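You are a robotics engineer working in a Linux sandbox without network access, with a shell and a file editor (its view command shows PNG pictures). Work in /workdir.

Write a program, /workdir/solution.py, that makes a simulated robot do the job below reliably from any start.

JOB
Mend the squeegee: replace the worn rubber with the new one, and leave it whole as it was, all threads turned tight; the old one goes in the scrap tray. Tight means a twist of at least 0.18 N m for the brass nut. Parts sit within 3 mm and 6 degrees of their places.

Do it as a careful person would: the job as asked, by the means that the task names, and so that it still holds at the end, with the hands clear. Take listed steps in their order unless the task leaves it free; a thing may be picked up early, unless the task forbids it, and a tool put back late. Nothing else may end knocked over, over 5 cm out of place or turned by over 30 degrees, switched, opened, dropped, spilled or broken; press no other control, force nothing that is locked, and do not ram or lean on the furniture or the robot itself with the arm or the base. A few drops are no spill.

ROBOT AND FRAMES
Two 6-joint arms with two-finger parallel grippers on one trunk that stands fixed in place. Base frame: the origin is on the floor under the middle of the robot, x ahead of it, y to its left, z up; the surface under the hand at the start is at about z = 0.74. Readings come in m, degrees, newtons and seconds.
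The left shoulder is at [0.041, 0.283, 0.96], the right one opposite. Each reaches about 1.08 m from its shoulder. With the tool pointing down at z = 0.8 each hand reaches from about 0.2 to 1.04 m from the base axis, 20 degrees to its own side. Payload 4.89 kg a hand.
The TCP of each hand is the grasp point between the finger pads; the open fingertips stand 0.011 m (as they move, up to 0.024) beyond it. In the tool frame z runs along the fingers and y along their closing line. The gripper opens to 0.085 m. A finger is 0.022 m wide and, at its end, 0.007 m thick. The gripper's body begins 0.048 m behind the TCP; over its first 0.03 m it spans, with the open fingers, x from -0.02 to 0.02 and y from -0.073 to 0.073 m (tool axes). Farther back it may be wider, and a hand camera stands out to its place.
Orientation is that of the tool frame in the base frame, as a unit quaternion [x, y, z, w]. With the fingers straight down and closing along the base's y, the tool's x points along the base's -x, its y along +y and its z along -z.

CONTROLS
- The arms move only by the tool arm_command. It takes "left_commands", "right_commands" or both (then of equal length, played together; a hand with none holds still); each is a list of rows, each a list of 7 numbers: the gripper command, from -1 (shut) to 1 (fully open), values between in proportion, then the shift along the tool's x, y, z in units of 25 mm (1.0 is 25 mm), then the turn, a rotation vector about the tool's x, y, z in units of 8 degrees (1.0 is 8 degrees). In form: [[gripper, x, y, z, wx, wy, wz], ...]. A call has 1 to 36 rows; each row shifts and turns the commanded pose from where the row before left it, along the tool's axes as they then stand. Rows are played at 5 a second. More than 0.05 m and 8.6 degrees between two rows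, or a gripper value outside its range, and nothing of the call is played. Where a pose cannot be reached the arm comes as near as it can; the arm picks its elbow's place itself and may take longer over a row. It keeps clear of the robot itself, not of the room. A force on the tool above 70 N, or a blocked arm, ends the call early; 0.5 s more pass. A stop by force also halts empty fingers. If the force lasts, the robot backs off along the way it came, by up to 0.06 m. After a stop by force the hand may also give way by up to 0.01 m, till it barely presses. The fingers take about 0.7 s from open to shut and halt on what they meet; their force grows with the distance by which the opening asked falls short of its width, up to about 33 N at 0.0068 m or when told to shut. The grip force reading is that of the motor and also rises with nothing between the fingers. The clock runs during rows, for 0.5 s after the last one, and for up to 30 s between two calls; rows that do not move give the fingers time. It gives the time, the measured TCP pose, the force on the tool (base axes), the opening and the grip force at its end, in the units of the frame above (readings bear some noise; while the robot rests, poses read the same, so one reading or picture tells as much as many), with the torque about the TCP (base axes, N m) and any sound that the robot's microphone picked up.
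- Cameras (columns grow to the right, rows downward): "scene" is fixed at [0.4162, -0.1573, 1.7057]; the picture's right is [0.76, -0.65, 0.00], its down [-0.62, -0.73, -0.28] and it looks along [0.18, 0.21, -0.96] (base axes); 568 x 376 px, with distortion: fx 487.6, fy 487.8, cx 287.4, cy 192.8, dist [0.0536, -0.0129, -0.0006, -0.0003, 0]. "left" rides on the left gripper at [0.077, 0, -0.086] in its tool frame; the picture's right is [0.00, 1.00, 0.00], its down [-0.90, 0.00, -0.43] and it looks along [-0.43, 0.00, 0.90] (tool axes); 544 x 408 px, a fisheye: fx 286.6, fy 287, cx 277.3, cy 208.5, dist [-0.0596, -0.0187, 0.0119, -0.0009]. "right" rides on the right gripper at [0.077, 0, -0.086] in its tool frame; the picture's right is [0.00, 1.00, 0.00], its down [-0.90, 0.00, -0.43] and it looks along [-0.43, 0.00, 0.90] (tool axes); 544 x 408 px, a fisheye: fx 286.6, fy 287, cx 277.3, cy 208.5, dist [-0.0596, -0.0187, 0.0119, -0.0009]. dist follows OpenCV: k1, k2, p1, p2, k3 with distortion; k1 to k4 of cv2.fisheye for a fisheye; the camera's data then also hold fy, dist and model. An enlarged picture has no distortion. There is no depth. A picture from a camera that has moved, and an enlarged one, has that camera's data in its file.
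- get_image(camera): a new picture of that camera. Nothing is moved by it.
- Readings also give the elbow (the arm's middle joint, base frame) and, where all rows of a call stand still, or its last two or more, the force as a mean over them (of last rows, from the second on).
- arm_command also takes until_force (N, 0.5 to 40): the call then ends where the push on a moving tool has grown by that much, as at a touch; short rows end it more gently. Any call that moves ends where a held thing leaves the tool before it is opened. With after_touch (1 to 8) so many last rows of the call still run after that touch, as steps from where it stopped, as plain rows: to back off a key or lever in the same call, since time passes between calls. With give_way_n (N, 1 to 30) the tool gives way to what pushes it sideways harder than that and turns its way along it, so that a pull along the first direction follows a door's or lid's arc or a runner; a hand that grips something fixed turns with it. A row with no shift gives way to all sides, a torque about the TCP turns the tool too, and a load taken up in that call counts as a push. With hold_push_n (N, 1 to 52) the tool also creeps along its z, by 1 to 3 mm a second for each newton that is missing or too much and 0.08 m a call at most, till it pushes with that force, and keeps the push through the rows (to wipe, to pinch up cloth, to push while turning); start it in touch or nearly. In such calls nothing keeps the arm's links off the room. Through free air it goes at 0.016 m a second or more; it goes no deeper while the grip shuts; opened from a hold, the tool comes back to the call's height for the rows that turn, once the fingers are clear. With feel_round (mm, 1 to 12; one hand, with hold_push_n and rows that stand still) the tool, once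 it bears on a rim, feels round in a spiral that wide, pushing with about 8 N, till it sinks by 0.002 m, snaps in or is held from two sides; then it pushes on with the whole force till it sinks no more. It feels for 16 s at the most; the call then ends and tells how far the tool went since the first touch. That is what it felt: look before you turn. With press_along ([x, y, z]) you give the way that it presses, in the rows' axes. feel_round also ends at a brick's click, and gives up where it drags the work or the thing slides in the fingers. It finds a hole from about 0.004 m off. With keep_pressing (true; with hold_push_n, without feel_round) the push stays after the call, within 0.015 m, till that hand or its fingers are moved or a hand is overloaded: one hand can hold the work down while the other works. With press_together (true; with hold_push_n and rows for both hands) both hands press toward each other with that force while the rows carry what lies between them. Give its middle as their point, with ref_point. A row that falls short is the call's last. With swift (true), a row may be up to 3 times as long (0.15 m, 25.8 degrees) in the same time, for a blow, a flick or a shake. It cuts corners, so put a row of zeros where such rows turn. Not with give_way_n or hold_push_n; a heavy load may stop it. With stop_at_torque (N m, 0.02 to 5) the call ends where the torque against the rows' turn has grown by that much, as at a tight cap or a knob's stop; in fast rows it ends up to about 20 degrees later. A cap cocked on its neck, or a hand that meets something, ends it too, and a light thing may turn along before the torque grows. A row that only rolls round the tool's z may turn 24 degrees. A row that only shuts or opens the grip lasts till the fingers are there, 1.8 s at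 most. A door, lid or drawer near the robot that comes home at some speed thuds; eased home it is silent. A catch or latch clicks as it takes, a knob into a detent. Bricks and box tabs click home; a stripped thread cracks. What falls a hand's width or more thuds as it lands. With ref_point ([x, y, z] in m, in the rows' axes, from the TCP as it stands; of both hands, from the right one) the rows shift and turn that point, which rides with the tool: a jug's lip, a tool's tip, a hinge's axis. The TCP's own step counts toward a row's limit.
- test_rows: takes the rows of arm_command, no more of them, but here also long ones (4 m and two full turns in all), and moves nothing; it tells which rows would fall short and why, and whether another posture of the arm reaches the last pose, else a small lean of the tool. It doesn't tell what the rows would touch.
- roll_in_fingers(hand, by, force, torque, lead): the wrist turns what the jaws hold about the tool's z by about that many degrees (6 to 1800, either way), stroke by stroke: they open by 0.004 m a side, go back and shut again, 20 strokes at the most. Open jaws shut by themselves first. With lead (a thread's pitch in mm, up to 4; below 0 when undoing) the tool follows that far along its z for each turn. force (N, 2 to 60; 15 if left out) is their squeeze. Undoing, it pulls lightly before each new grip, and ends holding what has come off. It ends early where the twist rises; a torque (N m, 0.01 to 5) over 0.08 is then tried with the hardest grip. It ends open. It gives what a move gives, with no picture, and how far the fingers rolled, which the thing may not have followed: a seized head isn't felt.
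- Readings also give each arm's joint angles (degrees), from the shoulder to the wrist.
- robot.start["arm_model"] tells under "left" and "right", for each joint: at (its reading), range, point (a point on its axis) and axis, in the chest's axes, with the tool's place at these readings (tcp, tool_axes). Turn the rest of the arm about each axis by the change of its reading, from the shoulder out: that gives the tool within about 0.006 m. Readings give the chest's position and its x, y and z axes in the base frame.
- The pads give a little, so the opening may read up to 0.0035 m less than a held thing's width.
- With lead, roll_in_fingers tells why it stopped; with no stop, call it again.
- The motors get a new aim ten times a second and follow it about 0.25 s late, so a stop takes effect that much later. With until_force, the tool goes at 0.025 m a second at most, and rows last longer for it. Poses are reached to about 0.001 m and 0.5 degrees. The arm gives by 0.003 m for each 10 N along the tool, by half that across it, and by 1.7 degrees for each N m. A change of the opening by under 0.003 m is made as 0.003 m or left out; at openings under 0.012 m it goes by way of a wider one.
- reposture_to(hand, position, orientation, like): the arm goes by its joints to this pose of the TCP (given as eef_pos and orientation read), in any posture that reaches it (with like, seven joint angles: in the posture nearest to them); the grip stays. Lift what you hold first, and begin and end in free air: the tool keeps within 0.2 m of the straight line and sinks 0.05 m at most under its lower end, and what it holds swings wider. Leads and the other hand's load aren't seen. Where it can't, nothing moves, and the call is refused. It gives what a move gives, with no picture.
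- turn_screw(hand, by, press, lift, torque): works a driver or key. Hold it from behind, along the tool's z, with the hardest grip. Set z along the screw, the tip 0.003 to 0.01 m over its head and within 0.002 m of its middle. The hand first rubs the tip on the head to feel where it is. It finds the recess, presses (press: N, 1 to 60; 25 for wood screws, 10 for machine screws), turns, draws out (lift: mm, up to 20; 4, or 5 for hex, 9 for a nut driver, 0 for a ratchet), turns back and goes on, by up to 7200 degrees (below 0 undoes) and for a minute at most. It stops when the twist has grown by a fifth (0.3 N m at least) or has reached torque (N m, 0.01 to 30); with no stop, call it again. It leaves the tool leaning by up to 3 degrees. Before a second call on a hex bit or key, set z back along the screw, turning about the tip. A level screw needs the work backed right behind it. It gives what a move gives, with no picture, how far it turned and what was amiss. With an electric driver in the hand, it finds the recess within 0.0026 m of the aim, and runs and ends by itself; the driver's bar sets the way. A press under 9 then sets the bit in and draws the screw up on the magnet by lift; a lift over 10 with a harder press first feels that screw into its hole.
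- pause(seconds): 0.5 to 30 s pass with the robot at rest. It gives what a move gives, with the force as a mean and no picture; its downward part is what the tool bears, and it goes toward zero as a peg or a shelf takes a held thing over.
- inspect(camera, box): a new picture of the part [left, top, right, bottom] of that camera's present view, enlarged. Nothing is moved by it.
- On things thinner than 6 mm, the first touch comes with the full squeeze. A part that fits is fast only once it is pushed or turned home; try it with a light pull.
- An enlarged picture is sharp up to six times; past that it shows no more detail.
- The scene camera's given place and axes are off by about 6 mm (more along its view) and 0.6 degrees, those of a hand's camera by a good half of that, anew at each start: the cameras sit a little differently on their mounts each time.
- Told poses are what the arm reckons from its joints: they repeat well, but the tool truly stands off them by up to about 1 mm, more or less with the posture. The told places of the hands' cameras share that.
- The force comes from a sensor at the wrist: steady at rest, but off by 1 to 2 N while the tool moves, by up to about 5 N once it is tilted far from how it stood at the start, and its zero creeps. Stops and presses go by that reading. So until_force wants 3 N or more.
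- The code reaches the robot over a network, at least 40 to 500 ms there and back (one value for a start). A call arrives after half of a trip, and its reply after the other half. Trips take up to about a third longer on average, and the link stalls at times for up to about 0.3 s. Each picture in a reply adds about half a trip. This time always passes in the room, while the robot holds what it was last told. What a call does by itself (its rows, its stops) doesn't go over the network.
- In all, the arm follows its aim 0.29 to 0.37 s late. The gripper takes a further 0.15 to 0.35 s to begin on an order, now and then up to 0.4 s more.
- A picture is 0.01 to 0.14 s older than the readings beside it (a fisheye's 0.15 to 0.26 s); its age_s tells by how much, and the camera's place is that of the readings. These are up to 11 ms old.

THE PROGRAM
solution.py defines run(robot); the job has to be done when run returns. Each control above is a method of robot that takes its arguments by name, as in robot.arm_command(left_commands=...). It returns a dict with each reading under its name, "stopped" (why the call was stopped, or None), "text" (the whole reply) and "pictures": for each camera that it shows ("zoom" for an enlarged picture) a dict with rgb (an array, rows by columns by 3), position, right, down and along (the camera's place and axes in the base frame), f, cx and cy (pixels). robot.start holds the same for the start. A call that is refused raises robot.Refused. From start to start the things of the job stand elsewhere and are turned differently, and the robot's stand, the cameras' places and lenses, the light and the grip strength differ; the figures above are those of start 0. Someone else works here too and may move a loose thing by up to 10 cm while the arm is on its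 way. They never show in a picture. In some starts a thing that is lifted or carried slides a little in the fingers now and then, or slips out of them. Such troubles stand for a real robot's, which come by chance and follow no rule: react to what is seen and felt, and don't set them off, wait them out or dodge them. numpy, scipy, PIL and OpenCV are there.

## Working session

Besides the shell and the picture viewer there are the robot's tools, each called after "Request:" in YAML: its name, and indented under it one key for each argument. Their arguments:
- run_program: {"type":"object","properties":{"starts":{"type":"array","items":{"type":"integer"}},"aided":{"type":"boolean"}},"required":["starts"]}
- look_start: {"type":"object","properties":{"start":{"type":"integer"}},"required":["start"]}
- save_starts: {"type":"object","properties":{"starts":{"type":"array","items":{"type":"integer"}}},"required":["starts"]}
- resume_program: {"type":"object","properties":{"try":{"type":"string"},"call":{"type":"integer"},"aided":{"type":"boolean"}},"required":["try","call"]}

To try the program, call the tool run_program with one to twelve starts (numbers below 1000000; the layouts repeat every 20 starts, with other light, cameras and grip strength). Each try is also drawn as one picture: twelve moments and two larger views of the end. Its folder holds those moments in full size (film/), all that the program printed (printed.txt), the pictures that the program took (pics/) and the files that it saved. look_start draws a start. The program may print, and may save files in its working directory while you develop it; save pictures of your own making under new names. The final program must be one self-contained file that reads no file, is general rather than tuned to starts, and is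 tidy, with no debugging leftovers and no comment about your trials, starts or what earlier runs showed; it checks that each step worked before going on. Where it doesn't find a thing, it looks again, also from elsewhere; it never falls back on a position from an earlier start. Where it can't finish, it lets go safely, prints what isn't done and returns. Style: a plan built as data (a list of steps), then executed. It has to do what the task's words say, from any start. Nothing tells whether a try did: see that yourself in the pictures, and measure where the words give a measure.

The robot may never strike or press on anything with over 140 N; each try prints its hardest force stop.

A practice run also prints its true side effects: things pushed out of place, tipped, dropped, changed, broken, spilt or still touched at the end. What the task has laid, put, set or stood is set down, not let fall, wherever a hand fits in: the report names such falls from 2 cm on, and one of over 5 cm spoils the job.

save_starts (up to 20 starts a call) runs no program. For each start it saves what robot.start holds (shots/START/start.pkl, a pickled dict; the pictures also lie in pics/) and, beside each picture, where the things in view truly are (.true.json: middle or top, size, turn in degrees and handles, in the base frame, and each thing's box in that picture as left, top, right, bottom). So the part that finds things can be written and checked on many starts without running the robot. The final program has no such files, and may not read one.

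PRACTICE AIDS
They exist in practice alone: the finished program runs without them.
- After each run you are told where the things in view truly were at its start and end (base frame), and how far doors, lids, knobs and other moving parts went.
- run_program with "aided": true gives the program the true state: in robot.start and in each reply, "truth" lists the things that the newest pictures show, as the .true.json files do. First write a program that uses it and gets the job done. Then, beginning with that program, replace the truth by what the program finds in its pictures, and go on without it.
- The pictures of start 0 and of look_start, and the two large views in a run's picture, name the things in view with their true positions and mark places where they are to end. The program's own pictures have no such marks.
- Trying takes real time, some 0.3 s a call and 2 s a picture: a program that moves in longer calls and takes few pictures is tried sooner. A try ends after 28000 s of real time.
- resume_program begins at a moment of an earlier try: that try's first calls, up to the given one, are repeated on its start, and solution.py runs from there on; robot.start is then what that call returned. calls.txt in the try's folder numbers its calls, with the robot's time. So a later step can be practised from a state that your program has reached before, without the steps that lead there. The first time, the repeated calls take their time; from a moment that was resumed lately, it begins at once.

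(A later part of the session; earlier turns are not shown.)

```bash
cd /workdir && cat src/job.py dev/hook.py dev/lg.sh
```

```text
# ---------------------------------------------------------------- the steps

SEARCH_PLACES = [(0.66, 0.0), (0.66, 0.25), (0.66, -0.25), (0.45, 0.0), (0.45, 0.3), (0.45, -0.3), (0.8, 0.0)]
NUT_ROW = -0.108  # the nuts wait on the board behind the cradle
STACK_ROW = 0.075  # the bar and the worn rubber wait in front of it
THREAD = 0.006  # how far a nut travels on its stud
FIRST_WING_ANGLE = 28  # started at this angle to the bar, a nut ends with its wings about along it
CENTRING = 0.00007  # how far the hand gives way per newton that a nut pulls it aside
TIGHT = 0.26  # N m, well over the 0.18 asked for


class Job(Bench):

    def find_squeegee(self):
        for x, y in SEARCH_PLACES:
            lookout = level([x, y, BAR_HEIGHT + 0.2])
            self.use(lookout).jaws = OPEN
            views = self.look_from(lookout)
            seeds = scatter(SQUEEGEE, views[0], np.array([x, y, BAR_HEIGHT]), 0.3, self.rng)
            fit = search(SQUEEGEE, views, seeds, ON_BOARD, self.rng)
            if fit.colour > 0.35 and fit.edges > 0.25:
                self.frames = {arm: fit.pose for arm in self.arms}
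                return
        raise Failed('the squeegee is not to be seen')

    def measure_squeegee(self, side):
        """View it from three sides and touch its bar; that also tells how this hand's camera sits."""
        arm = self.switch(next(arm for arm in self.arms if arm.side == side))
        arm.jaws, rough, sightings = OPEN, self.squeegee, []
        ahead = arm.neutral(rough) + wrap(heading(rough) - arm.neutral(rough), 90)
        for turn, height in ((0, 0.14), (90, 0.09), (0, 0.075), (-90, 0.075)):
            views = self.look_from(level(raised(rough, height)[:3, 3], ahead + turn), placed(rough, 0.01 * UP))
            rough = self.fit_near(SQUEEGEE, views[:1], rough, (0.005, 0.004, 0, 0, 0, 1)).pose
            fit = refine(SQUEEGEE, views, rough, (0.003, 0.003, 0.004, 0.5, 0.5, 1), 0.003)
            require(fit.colour > 0.35 and fit.edges > 0.5, 'the squeegee is not clearly seen')
            sightings.append((views, fit.pose))
        _, rough, _ = calibrate(sightings, rough)
        rough = raised(rough, self.feel(rough @ frame([STUD_X[2] / 2, 0, 0]), 0.012))
        mount, squeegee, error = calibrate(sightings, rough)
        require(error < 0.0005, 'the views of the squeegee do not agree')
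        arm.mount, arm.board_colour, self.frames[arm] = mount, sightings[2][0][0].board, squeegee
        self.places.update({number: frame([x, 0, 0]) for number, x in enumerate(STUD_X)})

    def find_part(self, part):
        self.note(part, self.spot(part, level(self.squeegee[:3, 3]))[1])

    def measure_studs(self, views):
        steps = np.linspace(-0.003, 0.003, 5)
        starts = self.squeegee @ frame(grid(steps, steps, 0))
        fit = best_fit(STUDS, views, starts, (0.0015, 0.0015, 0.0003, 0, 0, 0.7), 0.0015)
        require(fit.edges > 0.5, 'the studs are not clearly seen')
        self.update_squeegee(fit.pose)

    def nut_on_stud(self, number):
        """The pose of the nut on this stud, or None if the stud is seen bare."""
        views, nut = self.see_nut(self.at(STUD_X[number], 0, 0), STUD_TOP)
        if nut is None:
            self.measure_studs(views)
        return nut

    def wound_up(self, pose, direction):
        """The pose or its half turn, whichever leaves the wrist room for a long stroke."""
        return pose if -150 <= direction * self.arm.wrist(pose) < 30 else pose @ HALF_TURN

    def strokes(self, direction, **stops):
        """Turn the nut between the fingers by half turns, anticlockwise for direction 1.

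        Yields after each, with the nut still held: its height, and whether a stop ended the stroke.
        """
        arm = self.arm
        height = self.height(arm.aim) - NUT_GRIP
        for _ in range(24):
            arm.jaws, angle = SHUT, 90 * direction - arm.wrist(arm.aim)
            rise = np.clip(height + PITCH * angle / 360, 0, max(THREAD, height)) - height
            stopped = arm.play([arm.row(), *arm.roll_rows(angle, rise)], **stops)
            require(abs(arm.width - HUB_WIDTH) < 0.003, 'the nut is not between the fingers')
            height += rise
            yield height, stopped
            axis = np.append((arm.aim[:3, 3] + CENTRING * arm.force)[:2], self.squeegee[2, 3] + height + NUT_GRIP)
            back = -180 * direction if direction * arm.wrist(arm.aim) > 30 else 0
            arm.jaws = NUT_OPENING
            arm.play([arm.row(), *arm.rows(arm.aim, level(axis, heading(arm.aim))), *arm.roll_rows(back)])
            arm.tare()
        raise Failed('the nut turns without end')

    def grip_on_stud(self, nut, direction):
        nut = raised(nut, -self.height(nut)) if self.height(nut) < 0.001 else nut
        grip = self.wound_up(raised(nut, NUT_GRIP), direction)
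        require(self.reach(grip, NUT_OPENING, slack=0.001), 'the fingers do not get round the nut')

    def comes_free(self):
        """Try the held nut with a light pull."""
        arm, held = self.arm, self.arm.aim
        arm.move(raised(held, 0.003))
        if arm.force[2] > -1.5:
            return True
        arm.move(held)
        return False

    def take_nut_off(self, number):
        arm = self.use(self.squeegee)
        nut = self.nut_on_stud(number)
        if nut is None:
            self.pick_nut(number)
        else:
            self.grip_on_stud(nut, 1)
            strokes_at_top = 0
            for height, _ in self.strokes(1):
                strokes_at_top += height > THREAD - 0.0002
                if strokes_at_top > 1 and self.comes_free():
                    break
            nut = arm.pose @ frame(-NUT_GRIP * UP)
            self.take(number, nut, HUB_WIDTH, nut[2, 3])
        wait = facing(self.at(STUD_X[number], NUT_ROW, BOARD), self.load_pose())
        self.load = self.load._replace(origin=wait)
        self.carry(raised(wait, self.height(self.load_pose()) - BOARD))
        self.lower_load(wait)
        self.release()
        require(self.height(self.find_nut(number)) < BOARD + 0.003, 'the nut does not stand on the board')

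    def lift_stack(self):
        """The handle's ridge leaves no room for a finger, so both hands take the bar and rubber by the ends."""
        inward = []
        for arm in self.arms:
            squeegee = self.frames[arm]
            end = np.sign(squeegee[1, 0] * arm.shoulder[1])
            corner = squeegee @ level([end * (HALF_LENGTH + 0.004), 0.004, CRADLE_TOP], 90 + 90 * end)
            arm.jaws = 0.02
            touching = corner @ frame(turn=[0, -4, 0]) @ frame([-0.011, 0, fingertip(arm.jaws)])
            self.go(raised(touching, 0.02), arm)
            require(not arm.push(raised(touching, 0.004), 4, 0.003) and arm.push(raised(touching, -0.004), 3, 0.001),
                    "the cradle's end is not where it was seen")
            arm.move(raised(arm.aim, 0.001))
            arm.tare()
            inward.append(corner[:3, 0])
        inward = np.array(inward)

        def squeeze():
            return np.array([-arm.force @ way for arm, way in zip(self.arms, inward)])

        try:
            move_both(self.arms, 0.003 * inward, 0.002)
            for _ in range(10):
                if squeeze().mean() < 10:
                    move_both(self.arms, 0.001 * inward * (squeeze() < squeeze().min() + 3)[:, None], 0.002)
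            for shift, stride in ((0.036 * UP, 0.003), (STACK_ROW * self.squeegee[:3, 1], 0.01)):
                require(squeeze().min() > 5, 'the hands have no hold on the worn rubber')
                move_both(self.arms, [shift, shift], stride)
        finally:
            move_both(self.arms, [-0.052 * UP] * 2, 0.002, until_force=4)
            move_both(self.arms, -0.008 * inward, 0.002)
            move_both(self.arms, [0.08 * UP] * 2, 0.02)

    def bare_studs(self):
        self.lift_stack()
        self.places[WORN] = frame([0, STACK_ROW + WORN.hole_offset, WORN.rest])
        self.places[BAR] = frame([0, STACK_ROW, BAR.rest + WORN.thickness])
        self.use(self.squeegee).jaws = OPEN
        view, = self.look_from(self.arm.easiest(self.at(0, 0, 0.11)))
        ledge = placed(self.squeegee, grid(ALONG, [-0.008, 0.011], LEDGE))
        require(view.at(view.likeness('handle'), view.project(ledge)).mean() > 0, 'the studs are still covered')

    def put_on_studs(self, strip):
        """Measure the studs from beside them and the held strip over them, then slide it down."""
        arm, seat = self.arm, SEATS[strip]
        over = CLEARANCE + strip.thickness / 2 - seat[2, 3]
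        ahead = np.sign(self.hand_for(self.squeegee @ seat)[:3, 0] @ self.squeegee[:3, 0])
        for x, y in ((0, 0), (0, 0), (0, 0.001), (0, -0.001), (0.001, 0), (-0.001, 0)):
            self.carry(self.at(0.015 * ahead, 0.065, seat[2, 3] + over), turned_by=0.35)
            studs = placed(self.squeegee, [[STUD_X[0] * ahead, 0, 0.005], [0, 0, 0.005]])
            self.measure_studs(arm.look(*studs))
            goal = self.at(x, y, 0) @ seat
            self.carry(raised(goal, over))
            self.regard_load(strip.squeezed(arm.width), (0.004, 0.001, 0.002, 1.5, 2, 0.7),
                             [STUD_X[0] * ahead, -strip.hole_offset, 0], [0, -strip.hole_offset, 0])
            arm.settle(self.hand_for(raised(goal, over)))
            lowest = max(0.0, RIDGE_TOP + BITE - seat[2, 3] - strip.thickness / 2)
            if self.lower_load(raised(goal, lowest)) < 0.008:
                return self.release()
            arm.move(self.hand_for(raised(goal, over)), stride=0.005)
        raise Failed(f'the {strip.name} does not go onto the studs')

    def off_seat(self, strip, pose):
        """How far a strip's ends lie beside and above their places on the studs."""
        ends = grid([STUD_X[0], STUD_X[2]], -strip.hole_offset, -strip.thickness / 2)
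        holes = placed(np.linalg.inv(self.squeegee) @ pose, ends)
        beside = np.hypot(np.abs(holes[:, 0]) - STUD_X[2], holes[:, 1]).max()
        return beside, holes[:, 2].max() - SEATS[strip][2, 3] + strip.thickness / 2

    def fit_strip(self, strip):
        self.use(self.where(strip), self.squeegee)
        pose, goal = self.locate(strip), self.squeegee @ SEATS[strip]
        beside, above = self.off_seat(strip, pose)
        if beside > 0.003 or above > 0.015:
            self.pick_strip(strip, pose if strip.hole_offset else facing(pose, goal), goal)
            self.put_on_studs(strip)
            beside, above = self.off_seat(strip, self.locate(strip))
            require(beside < 0.003 and above < 0.015, f'the {strip.name} does not lie on the studs')
        top = SEATS[strip][2, 3] + strip.thickness / 2
        for x in (STUD_X[0] / 2, STUD_X[2] / 2):
            gap = self.feel(self.at(x, 0, top), max(above, 0) + 0.005, force=6)
        require(abs(gap) < 0.0015, f'the {strip.name} does not lie flat in its seat')

    def in_tray(self, pose, tray):
        corners = placed(np.linalg.inv(tray) @ pose, WORN.shape.hulls[0].points)
        return np.all(np.abs(corners[:, :2]) < np.add(TRAY_INSIDE, 0.002)) and corners[:, 2].max() < -0.007

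    def scrap_worn(self):
        arm = self.use(self.where(WORN), self.where(TRAY))
        tray, pose = self.locate(TRAY), self.locate(WORN)
        if self.in_tray(pose, tray):
            return
        goals = [raised(tray, WORN.thickness / 2 - TRAY_DEPTH) @ turn for turn in (np.eye(4), HALF_TURN)]
        start = arm.easiest(pose)
        goal = min(goals, key=lambda goal: abs(arm.wrist(goal)) + abs(arm.wrist(goal) - arm.wrist(start)))
        self.pick_strip(WORN, start, goal)
        self.carry(raised(goal, CLEARANCE + WORN.thickness / 2 - self.height(goal)))
        require(self.lower_load(goal) < 0.005, 'the worn rubber does not go down into the tray')
        self.release()
        require(self.in_tray(self.locate(WORN), self.locate(TRAY)), 'the worn rubber does not lie in the tray')

    def start_nut(self, number):
        """Set a loose nut on the tip of its stud."""
        arm = self.arm
        self.pick_nut(number)
        goal = self.at(STUD_X[number], 0, THREAD, FIRST_WING_ANGLE)
        goal = self.wound_up(self.hand_for(goal), -1) @ self.load.grasp
        self.carry(raised(goal, self.height(self.load_pose()) - THREAD))
        self.regard_load(NUT.shape, (0.002, 0.0007, 0.002, 1, 4, 6), 0.01 * UP)
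        grasp = self.load.grasp
        require(np.hypot(*grasp[:2, 3]) < 0.0015 and tilt(grasp) < 5, 'the nut has slid in the fingers')
        self.load = self.load._replace(grasp=upright(grasp))
        arm.settle(self.hand_for(raised(goal, CLEARANCE - THREAD)))
        require(abs(self.lower_load(goal)) < 0.002, 'the nut does not go onto the stud')
        self.note(number, goal)
        self.load = None

    def snug(self):
        """Go on in small steps till the twist, read twice at rest, is enough; false if it does not rise."""
        arm, twists = self.arm, []
        while arm.wrist(arm.aim) > -155 and (len(twists) < 8 or max(twists[-2:]) > 0.08):
            arm.play(arm.roll_rows(-5) + [arm.row()] * 2)
            twists.append(arm.twist)
            if len(twists) > 1 and min(twists[-2:]) > TIGHT:
                return True
        return False

    def put_nut_on(self, number):
        arm = self.use(self.squeegee)
        nut = self.nut_on_stud(number)
        if nut is None:
            self.start_nut(number)
        else:
            self.grip_on_stud(nut, -1)
            arm.set_jaws(SHUT)
        if self.height(arm.pose) - NUT_GRIP > THREAD - 0.002:
            arm.move(raised(arm.aim, -0.0012))
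        for _, stopped in self.strokes(-1, stop_at_torque=0.1):
            if stopped and self.snug():
                break
        arm.set_jaws(NUT_OPENING)
        self.release()
        nut = self.nut_on_stud(number)
        require(nut is not None and self.height(nut) < 0.0015, 'the nut is not down on the bar')
        self.note(number, nut)

    def recover(self):
        self.let_go()
        if all(arm.board_colour is not None for arm in self.arms):
            self.refind_squeegee()

    def withdraw(self):
        for arm in self.arms:
            self.park(arm)


# ---------------------------------------------------------------- the plan

Step = namedtuple('Step', 'title action arguments')

PLAN = [
    Step('find the squeegee', Job.find_squeegee, ()),
    *(Step(f'measure it with the {side} hand', Job.measure_squeegee, (side,)) for side in ('left', 'right')),
    *(Step(f'find the {part.name}', Job.find_part, (part,)) for part in (NEW, TRAY)),
    *(Step(f'take nut {number + 1} off', Job.take_nut_off, (number,)) for number in (0, 1, 2)),
    Step('lift the clamp bar and the worn rubber off', Job.bare_studs, ()),
    *(Step(f'put the {strip.name} on the studs', Job.fit_strip, (strip,)) for strip in (NEW, BAR)),
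    Step('lay the worn rubber in the scrap tray', Job.scrap_worn, ()),
    *(Step(f'put nut {number + 1} on and turn it tight', Job.put_nut_on, (number,)) for number in (1, 0, 2)),
]
ATTEMPTS = 5


def attempt(title, action, *arguments, robot):
    """Run an action; true if it worked, else it says why not."""
    try:
        action(*arguments)
    except (Failed, robot.Refused) as failure:
        print(f'{title}: {failure}')
        return False
    return True


def run(robot):
    job = Job(robot)
    for index, step in enumerate(PLAN):
        for _ in range(ATTEMPTS):
            if attempt(step.title, step.action, job, *step.arguments, robot=robot):
                break
            attempt('let go and look again', job.recover, robot=robot)
        else:
            print('Not done:', '; '.join(left.title for left in PLAN[index:]))
            break
    else:
        print('Done: the squeegee has its new rubber, its nuts are tight and the worn rubber is in the tray.')
    attempt('withdraw', job.withdraw, robot=robot)


# ======== development hook (not part of the final program)
import pickle as _pk, time as _tm
np.set_printoptions(precision=4, suppress=True, linewidth=220)
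def _log(*a):
    with open('log.txt', 'a') as f: print(*a, file=f)
class _Proxy:
    def __init__(s, robot): s._r = robot; s.n = 0; s.truth = []; s.time = robot.start['time_s']; s.pics = 0
    def __getattr__(s, name):
        f = getattr(s._r, name)
        if name in ('start', 'Refused'): return f
        def call(**k):
            r = f(**k); s.n += 1; s.time = r.get('time_s', s.time)
            t = r.get('truth')
            if t and name == 'get_image': s.truth = t['things'] if isinstance(t, dict) else t
            if name == 'arm_command':
                for side in ('left', 'right'):
                    if side + '_commands' in k:
                        H = frame(r[side + '_eef_pos'], Rotation.from_quat(r[side + '_orientation']).as_rotvec(degrees=True)) @ FLIP
                        more = [l for l in r['text'].split('\n') if l and not l.startswith(('left', 'right', 'chest', 'time', 'stopped'))]
                        _log(f"   .{s.n} {s.time:.0f}s {side[0]} n{len(k[side + '_commands'])}", H[:3, 3], f'y{heading(H):.1f} t{tilt(H):.1f} w', r[side + '_width'], 'f', r[side + '_ft_force'], 'tz', r[side + '_ft_torque'][2], {a: b for a, b in k.items() if 'commands' not in a} or '', (r['stopped'] or '').replace('stopped in row ', 'STOP').replace('hand): the ', '')[:40], str(more)[:100] if more else '')
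            return r
        return call
_P = None; _J = None
_NAMES = {id(NEW.shape): 'new rubber', id(WORN.shape): 'worn rubber', id(BAR.shape): 'clamp bar', id(NUT.shape): 'brass nut', id(TRAY.shape): 'scrap tray', id(SQUEEGEE): 'clamp bar', id(STUDS): 'handle', id(CRADLE): 'handle'}
_look = Arm.look
def _look2(self, *d):
    v = _look(self, *d); _P.pics += 1
    for w in v: w.tag = _P.pics
    out = {'views': [dict(w.lens, rgb=cv2.imencode('.png', w.lens['rgb'])[1]) for w in v], 'mount': self.mount, 'tool': self.pose @ FLIP, 'w': self.width, 'board': self.board_colour, 'truth': _P.truth, 'side': self.side, 'squeegee': _J.frames.get(self)}
    _pk.dump(out, open(f'v{_P.pics:03d}.pkl', 'wb')); return v
Arm.look = _look2
def _report(kind, shape, views, fit):
    name = _NAMES.get(id(shape)) or {'green': 'new rubber', 'steel': 'clamp bar', 'worn': 'worn rubber'}[shape.spots[0][0]]
    p = fit.pose; c = placed(p, {'brass nut': [0, 0, .01], 'scrap tray': [0, 0, -.014], 'handle': [0, -.024, -.009]}.get(name, [0, 0, -.005 * (shape is SQUEEGEE)]))
    xs = [x for x in _P.truth if name in x['name']]; e = ''
    if xs:
        x = min(xs, key=lambda x: np.linalg.norm(x['centre'] - c)); e = f"ERR {((c - x['centre']) * 1e3).round(1)} yaw {wrap(heading(p) - x['yaw'] - 90 * (name == 'scrap tray'), 180):.1f} true tilt {x['tilt']}"
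    _log(f'  {kind} {name} v{[w.tag for w in views]}', p[:3, 3], f'y{heading(p):.1f} t{tilt(p):.1f} col {fit.colour:.2f} edg {fit.edges:.2f}', e)
_search, _refine, _calibrate, _best = search, refine, calibrate, best_fit
_depth = [0]
def search(shape, views, *a):
    _depth[0] += 1; fit = _search(shape, views, *a); _depth[0] -= 1; _report('search', shape, views, fit); return fit
def refine(shape, views, *a):
    fit = _refine(shape, views, *a)
    if not _depth[0]: _report('refine', shape, views, fit)
    return fit
def best_fit(shape, views, *a):
    _depth[0] += 1; fit = _best(shape, views, *a); _depth[0] -= 1
    if not _depth[0]: _report('best', shape, views, fit)
    return fit
def calibrate(*a):
    r = _calibrate(*a); _log('  calibrate', r[0] * [1e3, 1e3, 1e3, 1, 1, 1], r[1][:3, 3], round(heading(r[1]), 2), round(r[2] * 1e3, 2)); return r
_KEYS = {'NEW': NEW, 'WORN': WORN, 'BAR': BAR, 'TRAY': TRAY}
_attempt = attempt
def attempt(title, action, *arguments, robot):
    j = _J; names = {v: k for k, v in _KEYS.items()}
    st = {'arms': [(a.mount.tolist(), None if a.board_colour is None else a.board_colour.tolist(), a.jaws) for a in j.arms], 'arm': j.arms.index(j.arm), 'frames': [j.frames[a].tolist() for a in j.arms] if j.frames else None, 'places': {names.get(k, k): v.tolist() for k, v in j.places.items()}, 'title': title}
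    open(f'state{_P.n:04d}.txt', 'w').write(repr(st).replace('np.float64', 'float'))
    _log(f'== {title} (call {_P.n}, {_P.time:.0f}s)')
    def wrapped(*a):
        try: action(*a)
        except Exception as e: _log('!! FAILED', repr(e)); raise
    return _attempt(title, wrapped, *arguments, robot=robot)
_init = Job.__init__
def _init2(self, robot):
    global _J
    _init(self, robot); _J = self
    if _STATE:
        for a, (m, b, w) in zip(self.arms, _STATE['arms']): a.mount, a.board_colour, a.jaws = np.array(m), b and np.array(b), w
        self.arm = self.arms[_STATE['arm']]; self.frames = dict(zip(self.arms, map(np.array, _STATE['frames'])))
        self.places = {_KEYS.get(k, k): np.array(v) for k, v in _STATE['places'].items()}
Job.__init__ = _init2
_run = run
_STATE = None; _LAST = None
def run(robot):
    global _P
    _P = _Proxy(robot)
    titles = [s.title for s in PLAN]
    PLAN[:] = PLAN[titles.index(_STATE['title']) if _STATE else 0:next(i + 1 for i, t in enumerate(titles) if _LAST in t) if _LAST else None]
    _run(_P); _log('END', _P.time)
#!/bin/bash
# lg.sh run from to : compact log between patterns
sed -n "/$2/,/$3/p" /workdir/runs/$1/log.txt | sed "s/true tilt/tt/; s/{'until_force': \([0-9]*\)}/uf\1/; s/{'stop_at_torque': \([0-9.]*\)}/sat\1/; s/ (left.*\| (right.*//; s/^ *//; s/  */ /g; s/, / /g" | cut -c1-150
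```

```bash
cd /workdir && cat src/vision.py; ls runs; dev/lg.sh 013_start9 '== take nut 1' '== take nut 2'
```

```text
# ---------------------------------------------------------------- seeing

Match = namedtuple('Match', 'points pixels normals weights')
Fit = namedtuple('Fit', 'pose colour edges')


def fingertip(opening):
    """How far the fingertips stand beyond the TCP."""
    return float(np.interp(opening, [0, 0.014, 0.03, 0.04, 0.052, 0.065, 0.0853],
                           [0.0246, 0.0249, 0.0239, 0.023, 0.0211, 0.0184, 0.0113]))


def gripper_pieces(opening):
    """Convex pieces that cover the gripper, in tool axes."""
    tip, half = fingertip(opening), opening / 2
    pieces = [grid([-0.02, 0.02], [y, y + 0.025], [-0.07, -0.047]) for y in np.arange(-3, 3) * 0.025]
    for side in (-1, 1):
        pad = grid([-0.012, 0.012], side * np.array([half - 0.001, half + 0.009]), [tip - 0.04, tip + 0.001])
        knuckle = grid([-0.016, 0.016], side * np.array([half + 0.002, half + 0.016]), tip - 0.024)
        joint = grid([-0.02, 0.02], side * np.array([half - 0.002, half + 0.03]), tip - 0.046)
        root = grid([-0.02, 0.02], side * np.array([half * 0.35, 0.062]), -0.05)
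        pieces += [pad, np.vstack([knuckle, joint]), np.vstack([joint, root])]
    return pieces


class View:
    """One picture of a hand camera. `mount` is how the camera sits off its told place."""

    def __init__(self, picture, mount, tool, opening, board=None):
        self.lens = picture
        self.told = np.eye(4)
        self.told[:3] = np.column_stack([picture[key] for key in ('right', 'down', 'along', 'position')])
        self.camera = nudged(self.told, mount)
        self.image = cv2.GaussianBlur(picture['rgb'].astype(np.float32), (0, 0), 0.7 if 'dist' in picture else 1.2)
        self.clear = self._clear_part(tool, opening)
        chroma = -np.diff(np.log(self.image + 12), axis=2)
        self.board = self._board_colour(chroma[self.clear]) if board is None else board
        glare = np.clip((self.image.min(axis=2, keepdims=True) - 190) / 50, 0, 1)
        self.chroma = (chroma - self.board) * (1 - glare) + np.array(GREY) * glare
        self.maps = {}

    @staticmethod
    def _board_colour(chroma):
        """The commonest colour near the board's, best with grey things beside it."""
        def share(colours):
            return np.sqrt(np.mean(np.exp(-np.sum((samples - colours[:, None]) ** 2, axis=2) / 0.03 ** 2), axis=1))

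        samples, steps = chroma[::60], np.arange(-0.13, 0.135, 0.01)
        colours = BOARD_COLOUR + grid(steps, steps, 0)[:, :2]
        return colours[np.argmax(share(colours) + 0.5 * share(colours + GREY))]

    def _clear_part(self, tool, opening):
        clear = np.zeros(self.image.shape[:2], np.uint8)
        if 'dist' in self.lens:
            cv2.circle(clear, (round(self.lens['cx']), round(self.lens['cy'])), round(self.lens['f'] * 0.95), 1, -1)
        else:
            clear[:] = 1
        for piece in gripper_pieces(opening):
            corners = np.clip(self.project(placed(tool, piece)), -2e4, 2e4).astype(np.int32)
            cv2.fillConvexPoly(clear, cv2.convexHull(corners), 0)
        clear[[0, -1]] = clear[:, [0, -1]] = 0
        return clear > 0

    def project(self, points, camera=None):
        camera = self.camera if camera is None else camera
        local = (points - camera[:3, 3]) @ camera[:3, :3]
        lens = self.lens
        if 'dist' in lens:
            off_axis = np.maximum(np.hypot(local[..., 0], local[..., 1]), 1e-9)
            angle = np.arctan2(off_axis, local[..., 2])
            scale = angle * np.polyval([*lens['dist'][::-1], 1], np.minimum(angle, 1.3) ** 2) / off_axis
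        else:
            scale = 1 / np.maximum(local[..., 2], 0.005)
        focus, centre = [lens['f'], lens.get('fy', lens['f'])], [lens['cx'] - 0.5, lens['cy'] - 0.5]
        return local[..., :2] * scale[..., None] * focus + centre

    def at(self, values, pixels):
        height, width = values.shape[:2]
        return values[np.clip(pixels[..., 1] + 0.5, 0, height - 1).astype(int),
                      np.clip(pixels[..., 0] + 0.5, 0, width - 1).astype(int)]

    def likeness(self, colour):
        """From 1 where the picture has this colour to -1 where it has not; 0 where it is hidden."""
        if colour not in self.maps:
            like = 0
            for start, end, width in COLOURS[colour]:
                run, offsets = np.subtract(end, start), self.chroma - start
                offsets -= np.clip(offsets @ run / (run @ run), 0, 1)[..., None] * run
                like = np.maximum(like, 1 / (1 + (np.sum(offsets ** 2, axis=2) / width ** 2) ** 2 / 2))
            self.maps[colour] = cv2.GaussianBlur((2 * like - 1) * self.clear, (0, 0), 1.0)
        return self.maps[colour]

    def colour_score(self, shape, poses):
        return sum(weight * self.at(self.likeness(colour), self.project(placed(poses, points))).mean(axis=-1)
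                   for colour, weight, points in shape.spots)

    def match(self, shape, pose, radius):
        """For each edge point in view, the most likely edge in the picture within a radius."""
        eye = self.camera[:3, 3]
        shown = shape.visible(placed(np.linalg.inv(pose), eye))
        shown &= self.at(self.clear, self.project(placed(pose, shape.points)))
        if shown.sum() < 3:
            return None
        points = shape.points[shown]
        pixels = self.project(placed(pose, points))
        along = unit(self.project(placed(pose, points + 1e-4 * shape.tangents[shown])) - pixels)
        across = along[:, ::-1] * [1, -1]
        pixel_size = np.linalg.norm(placed(pose, points) - eye, axis=1) / self.lens['f']
        span = np.maximum(radius / pixel_size, 1.5)[:, None]
        steps = np.arange(-int(span.max()) - 3, int(span.max()) + 4)
        taps = (pixels[:, None] + steps[:, None] * across[:, None]).astype(np.float32)
        profiles = np.mean([cv2.remap(self.image, taps + np.float32(side * along[:, None]), None, cv2.INTER_LINEAR,
                                      borderMode=cv2.BORDER_REPLICATE) for side in (-1.5, 0, 1.5)], axis=0)
        slopes = np.linalg.norm(profiles[:, 2:] - profiles[:, :-2], axis=2)
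        before, here, after = slopes[:, :-2], slopes[:, 1:-1], slopes[:, 2:]
        contrast = here / (np.linalg.norm(profiles[:, 2:-2], axis=2) + 60)
        strength = contrast ** 2 / (contrast ** 2 + 0.08 ** 2) * ((here >= before) & (here > after))
        offsets = steps[2:-2] + 0.5 * (before - after) / np.minimum(before + after - 2 * here, -1e-6)
        merit = strength * np.exp(-2 * (offsets / span) ** 2) * self.at(self.clear, taps[:, 2:-2])
        best = np.arange(len(points)), merit.argmax(axis=1)
        found = merit[best] > 0.03
        return Match(points, pixels + (found * offsets[best])[:, None] * across, across * pixel_size[:, None],
                     found * strength[best] / (pixel_size + 3e-4) ** 2)

    def misses(self, match, pose, camera=None):
        return np.sum((self.project(placed(pose, match.points), camera) - match.pixels) * match.normals, axis=1)


def solve(misses, weights, start, spread, tolerance):
    """Robust least squares; `spread` says how far each unknown may lie from zero."""
    values, spread = np.array(start, float), np.maximum(spread, 1e-7)
    for _ in range(4):
        now = misses(values)
        slopes = np.column_stack([(misses(values + step) - now) * 1e3 for step in np.diag(spread) * 1e-3])
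        weighted = slopes.T * weights / (1 + (now / tolerance) ** 2)
        values -= spread * np.linalg.solve(weighted @ slopes + np.eye(len(values)), weighted @ now + values / spread)
    return values


def refine(shape, views, pose, spread, radius=0.004):
    """Move a pose, within a spread in its own axes, till the shape's edges lie on those in the pictures."""
    offset, support = np.zeros(6), 0.0
    for radius in np.geomspace(radius, 0.0006, 6):
        pairs = [(view, view.match(shape, nudged(pose, offset), radius)) for view in views]
        pairs = [pair for pair in pairs if pair[1]]
        if not pairs:
            break

        def misses(values):
            return np.concatenate([view.misses(match, nudged(pose, values)) for view, match in pairs])

        weights = np.concatenate([match.weights for _, match in pairs])
        offset = solve(misses, weights, offset, spread, radius / 2)
        support = np.mean((weights > 0) & (np.abs(misses(offset)) < 0.0005))
    pose = nudged(pose, offset)
    return Fit(pose, max(view.colour_score(shape, pose) for view in views), support)


def best_fit(shape, views, poses, spread, radius=0.004):
    fits = [refine(shape, views, pose, spread, radius) for pose in poses]
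    return max(fits, key=lambda fit: fit.colour + 2 * fit.edges)


def search(shape, views, seeds, spread, rng):
    """The best fit of a shape: rough poses climb toward its colours, the best are fitted to its edges."""
    def score(poses):
        return sum(view.colour_score(shape, poses) for view in views)

    poses = seeds
    for keep, scale in zip((200, 100, 60, 40, 30, 20, 12, 8, 6), np.geomspace(1.2, 0.2, 9)):
        poses = poses[np.argsort(-score(poses))[:keep]]
        offsets = rng.normal(size=(len(poses), 2400 // keep, 6)) * spread * scale
        offsets[:, 0] = 0
        tries = nudged(poses[:, None], offsets)
        poses = tries[np.arange(len(poses)), score(tries).argmax(axis=1)]
    rough = best_fit(shape, views, poses, spread).pose
    poses = rough @ frame(grid(np.arange(-3, 4) * spread[0], 0, 0))
    return best_fit(shape, views, [*poses, *(poses @ HALF_TURN)], spread)


def scatter(shape, view, centre, radius, rng, rise=0.0, lean=0.0):
    """Rough poses of any heading round a place, where the picture has the shape's main colour."""
    colour, _, points = shape.spots[0]
    places = centre + rng.uniform([-radius, -radius, 0], [radius, radius, rise], (300000, 3))
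    like = view.at(view.likeness(colour), view.project(places + points[0, 2] * UP))
    places = places[np.argsort(-like - rng.uniform(0, 1.5, len(like)))[:12000]]
    return (frame(places, rng.uniform(-180, 180, (len(places), 1)) * UP)
            @ frame(turn=rng.normal(size=places.shape) * [lean, lean / 2, 0]))


def calibrate(sightings, squeegee):
    """The camera's mount and the squeegee's pose that explain views from several sides.

    A sighting is a list of views and the pose that fits them alone; the squeegee's height stays as given.
    """
    pairs = [(view, view.match(SQUEEGEE, pose, 0.0008)) for views, pose in sightings for view in views]
    pairs = [pair for pair in pairs if pair[1]]

    def misses(values):
        pose = nudged(squeegee, values[6:])
        return np.concatenate([view.misses(match, pose, nudged(view.told, values[:6])) for view, match in pairs])

    weights = np.concatenate([match.weights for _, match in pairs])
    spread = [0.004, 0.004, 0.004, 0.3, 0.3, 0.3, 0.005, 0.005, 0, 0, 0, 2]
    values = np.zeros(12)
    for tolerance in (0.01, 0.002, 0.0005, 0.0003):
        values = solve(misses, weights, values, spread, tolerance)
    return values[:6], nudged(squeegee, values[6:]), np.median(np.abs(misses(values))[weights > 0])

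002_start0
003_start0
004_start0
005_start0
006_start0
007_start0
007_start14
007_start2
008_start14
009_start14
010_start1
010_start10
010_start11
010_start12
010_start14
010_start3
010_start4
010_start5
010_start6
010_start7
010_start8
010_start9
011_start0
011_start1
011_start2
012_start0
013_start0
013_start1
013_start14
013_start2
013_start8
013_start9
== take nut 1 off (call 36 74s)
.37 80s r n14 [0.6299 0.0957 0.8532] y89.6 t0.2 w 0.0439 f [-0.1 -0.3 -0.1] tz 0.01 
.40 82s r n5 [0.6299 0.0257 0.8533] y89.6 t0.2 w 0.0439 f [0.4 0.6 -0.3] tz 0.02 
search brass nut v[12 13] [0.6287 0.0355 0.7786] y89.6 t0.0 col 0.99 edg 0.98 ERR [-0.3 0.5 -0.4] yaw -0.4 tt 0
.43 90s r n26 [0.628 0.0354 0.8336] y-90.5 t0.3 w 0.0439 f [0.0 0.6 0.2] tz 0.02 
.44 92s r n10 [0.6284 0.0354 0.8058] y-90.5 t0.3 w 0.0439 f [0.8 -0.1 -0.1] tz 0.02 uf4 
.45 97s r n11 [0.6284 0.0355 0.8063] y118.2 t0.1 w 0.0127 f [0.3 0.1 0.3] tz 0.03 
.46 101s r n10 [0.6284 0.0355 0.8065] y-61.8 t0.2 w 0.0439 f [0.5 -0.3 -0.2] tz 0.02 
.47 104s r n9 [0.6284 0.0354 0.807 ] y118.2 t0.1 w 0.0127 f [1.3 0.6 0.2] tz -0.01 
.48 108s r n10 [0.6285 0.0353 0.8076] y-61.8 t0.4 w 0.0439 f [-0.4 0.3 0.4] tz 0.01 
.49 111s r n9 [0.6281 0.0356 0.8081] y118.2 t0.1 w 0.0127 f [0.3 -0.1 0.2] tz -0.01 
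.50 114s r n10 [0.6282 0.0355 0.808 ] y-61.7 t0.5 w 0.0439 f [-0.1 0.3 0.1] tz -0.03 
.51 118s r n9 [0.6281 0.0354 0.8084] y118.0 t0.1 w 0.0127 f [-0.1 0.9 -0.6] tz 0.02 
.52 122s r n10 [0.6285 0.0354 0.8087] y-61.7 t0.5 w 0.0439 f [0.4 -0.2 -0.3] tz 0.02 
.53 126s r n9 [0.6284 0.0356 0.8098] y118.2 t0.2 w 0.0127 f [0.1 -0.1 -1.5] tz 0.01 
.54 130s r n10 [0.6287 0.0356 0.8097] y-61.7 t0.2 w 0.0439 f [0.5 0.0 0.1] tz 0.01 
.55 134s r n9 [0.6287 0.0356 0.8102] y118.2 t0.3 w 0.0127 f [0.9 0.6 0.3] tz 0.0 
.56 138s r n10 [0.6286 0.0356 0.8112] y-61.8 t0.3 w 0.0439 f [0.6 0.2 0.3] tz 0.0 
.57 142s r n9 [0.6285 0.0359 0.8115] y118.2 t0.1 w 0.0127 f [0.0 0.4 1.1] tz -0.03 
.58 145s r n10 [0.6286 0.0358 0.8114] y-61.8 t0.3 w 0.0439 f [0.2 -0.1 0.4] tz 0.01 
.59 148s r n9 [0.6286 0.0357 0.812 ] y118.2 t0.1 w 0.0127 f [0.1 0.0 -0.9] tz -0.04 
.60 151s r n10 [0.6287 0.0356 0.8126] y-61.8 t0.1 w 0.0439 f [0.5 0.5 0.2] tz 0.0 
.61 154s r n9 [0.6286 0.0357 0.813 ] y118.2 t0.0 w 0.0127 f [0.7 0.5 1.1] tz -0.01 
.62 157s r n10 [0.6286 0.0356 0.8129] y-61.8 t0.1 w 0.0439 f [0.5 0.8 0.1] tz -0.02 
.63 161s r n9 [0.6286 0.0354 0.8134] y118.2 t0.1 w 0.0127 f [-0.3 0.7 0.1] tz -0.01 
.64 165s r n10 [0.6289 0.0353 0.8139] y-61.7 t0.3 w 0.0439 f [0.0 0.5 0.7] tz 0.02 
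.65 168s r n9 [0.629 0.0358 0.8143] y118.2 t0.1 w 0.0127 f [-0.5 0.7 0.4] tz -0.03 
.66 172s r n10 [0.6291 0.0357 0.8144] y-61.8 t0.1 w 0.0439 f [0.6 0.8 0.0] tz -0.01 
.67 175s r n9 [0.629 0.0359 0.8158] y118.2 t0.3 w 0.0127 f [0.3 0.5 0.0] tz 0.04 
.68 178s r n10 [0.629 0.0362 0.8153] y-61.8 t0.0 w 0.0439 f [-0.3 0.3 0.3] tz 0.0 
.69 181s r n9 [0.6286 0.0357 0.8153] y118.2 t0.3 w 0.0127 f [1.1 -1.7 0.8] tz -0.01 
.70 182s r n3 [0.6288 0.0359 0.8183] y118.0 t0.3 w 0.0127 f [0.7 0.4 0.2] tz 0.01 
.71 184s r n1 [0.6288 0.0359 0.8183] y118.0 t0.3 w 0.0127 f [0.7 0.4 0.1] tz 0.01 
.72 185s r n3 [0.6287 0.0357 0.8305] y118.0 t0.3 w 0.0127 f [-0.1 0.3 -0.3] tz -0.01 uf12 
.73 187s r n9 [0.5223 0.0364 0.8342] y89.6 t0.4 w 0.0127 f [-0.2 0.8 0.3] tz 0.0 
.74 191s r n17 [0.5211 0.0363 0.7837] y89.6 t0.3 w 0.0127 f [-0.1 0.2 0.0] tz 0.01 uf4 
.75 193s r n13 [0.5211 0.0363 0.7823] y89.6 t0.3 w 0.0127 f [0.9 0.5 0.2] tz 0.01 uf3 STOP5
.76 194s r n1 [0.5211 0.0363 0.7823] y89.6 t0.3 w 0.0252 f [0.7 0.2 0.0] tz 0.01 
.77 196s r n4 [0.5221 0.0366 0.8173] y89.6 t0.3 w 0.0252 f [0.0 -0.1 0.6] tz -0.02 
.78 198s r n6 [0.5222 0.0966 0.8526] y89.6 t0.3 w 0.0439 f [0.2 0.5 -0.1] tz 0.02 
.81 200s r n5 [0.5215 0.0269 0.8532] y89.6 t0.3 w 0.0439 f [0.6 0.9 0.4] tz 0.0 
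search brass nut v[14 15] [0.5217 0.0373 0.7506] y68.2 t0.0 col 0.97 edg 0.98 ERR [ 0.7 0.3 -1.4] yaw 0.2 tt 0
== take nut 2 off (call 83 200s)
```

```bash
cd /workdir && cat dev/e4.py; head -c 3000 runs/012_start0/printed.txt; ls runs/013_start9 | head -30; sed -n 44,50p runs/013_start9/calls.txt | cut -c1-600
```

```text
np.set_printoptions(precision=2, suppress=True, linewidth=200)
def run(robot):
    a = Arm(robot, 'right'); aim = [a.pose.copy()]
    out = open('log.txt', 'w')
    def go(goal, tag, stride=.03, rest=2):
        r = robot.arm_command(right_commands=a.rows(aim[0], goal, stride) + a.still(rest)); a.read(r); aim[0] = goal
        show(tag, r)
    def show(tag, r):
        e = np.linalg.inv(aim[0]) @ a.pose
        print(tag, 'err', (a.place - aim[0][:3, 3]) * 1e3, Rotation.from_matrix(e[:3, :3]).as_rotvec(degrees=True), r['right_joint angles'], file=out)
    P = level([.65, -.02, .86], -90)
    go(P, 'first')
    r = robot.pause(seconds=2); a.read(r); show('pause', r)
    go(P, 'same')
    for ax in range(3):
        d = np.eye(3)[ax] * .0002
        for s in [1] * 5 + [-1] * 5:
            go(frame(s * d) @ aim[0], f'ax{ax} {s:+d}')
    for k in range(2):
        for d in ([.03, 0, 0], [-.03, 0, 0], [0, .03, 0], [0, -.03, 0], [0, 0, .03], [0, 0, -.03]):
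            for stride in ((.03,) if k == 0 else (.003,)):
                go(frame(d) @ P, 'away'); go(P, f'from {d} {stride}', stride)
    for t in (90, 180, 90, 0, 90, 180, 0):
        go(P @ frame(turn=t * UP), f'yaw {t}')
    out.close()
calls.txt
film
film.png
log.txt
pics
printed.txt
solution.py
state0000.txt
state0003.txt
state0017.txt
state0032.txt
state0034.txt
state0036.txt
state0083.txt
state0112.txt
state0118.txt
state0143.txt
state0176.txt
state0182.txt
state0211.txt
state0232.txt
state0266.txt
state0301.txt
state0329.txt
state0401.txt
state0425.txt
state0435.txt
state0502.txt
state0521.txt
state0531.txt
44 92.5 s arm_command
45 96.9 s arm_command
46 101.1 s arm_command
47 104.2 s arm_command
48 107.5 s arm_command
49 110.7 s arm_command
50 114.0 s arm_command
```

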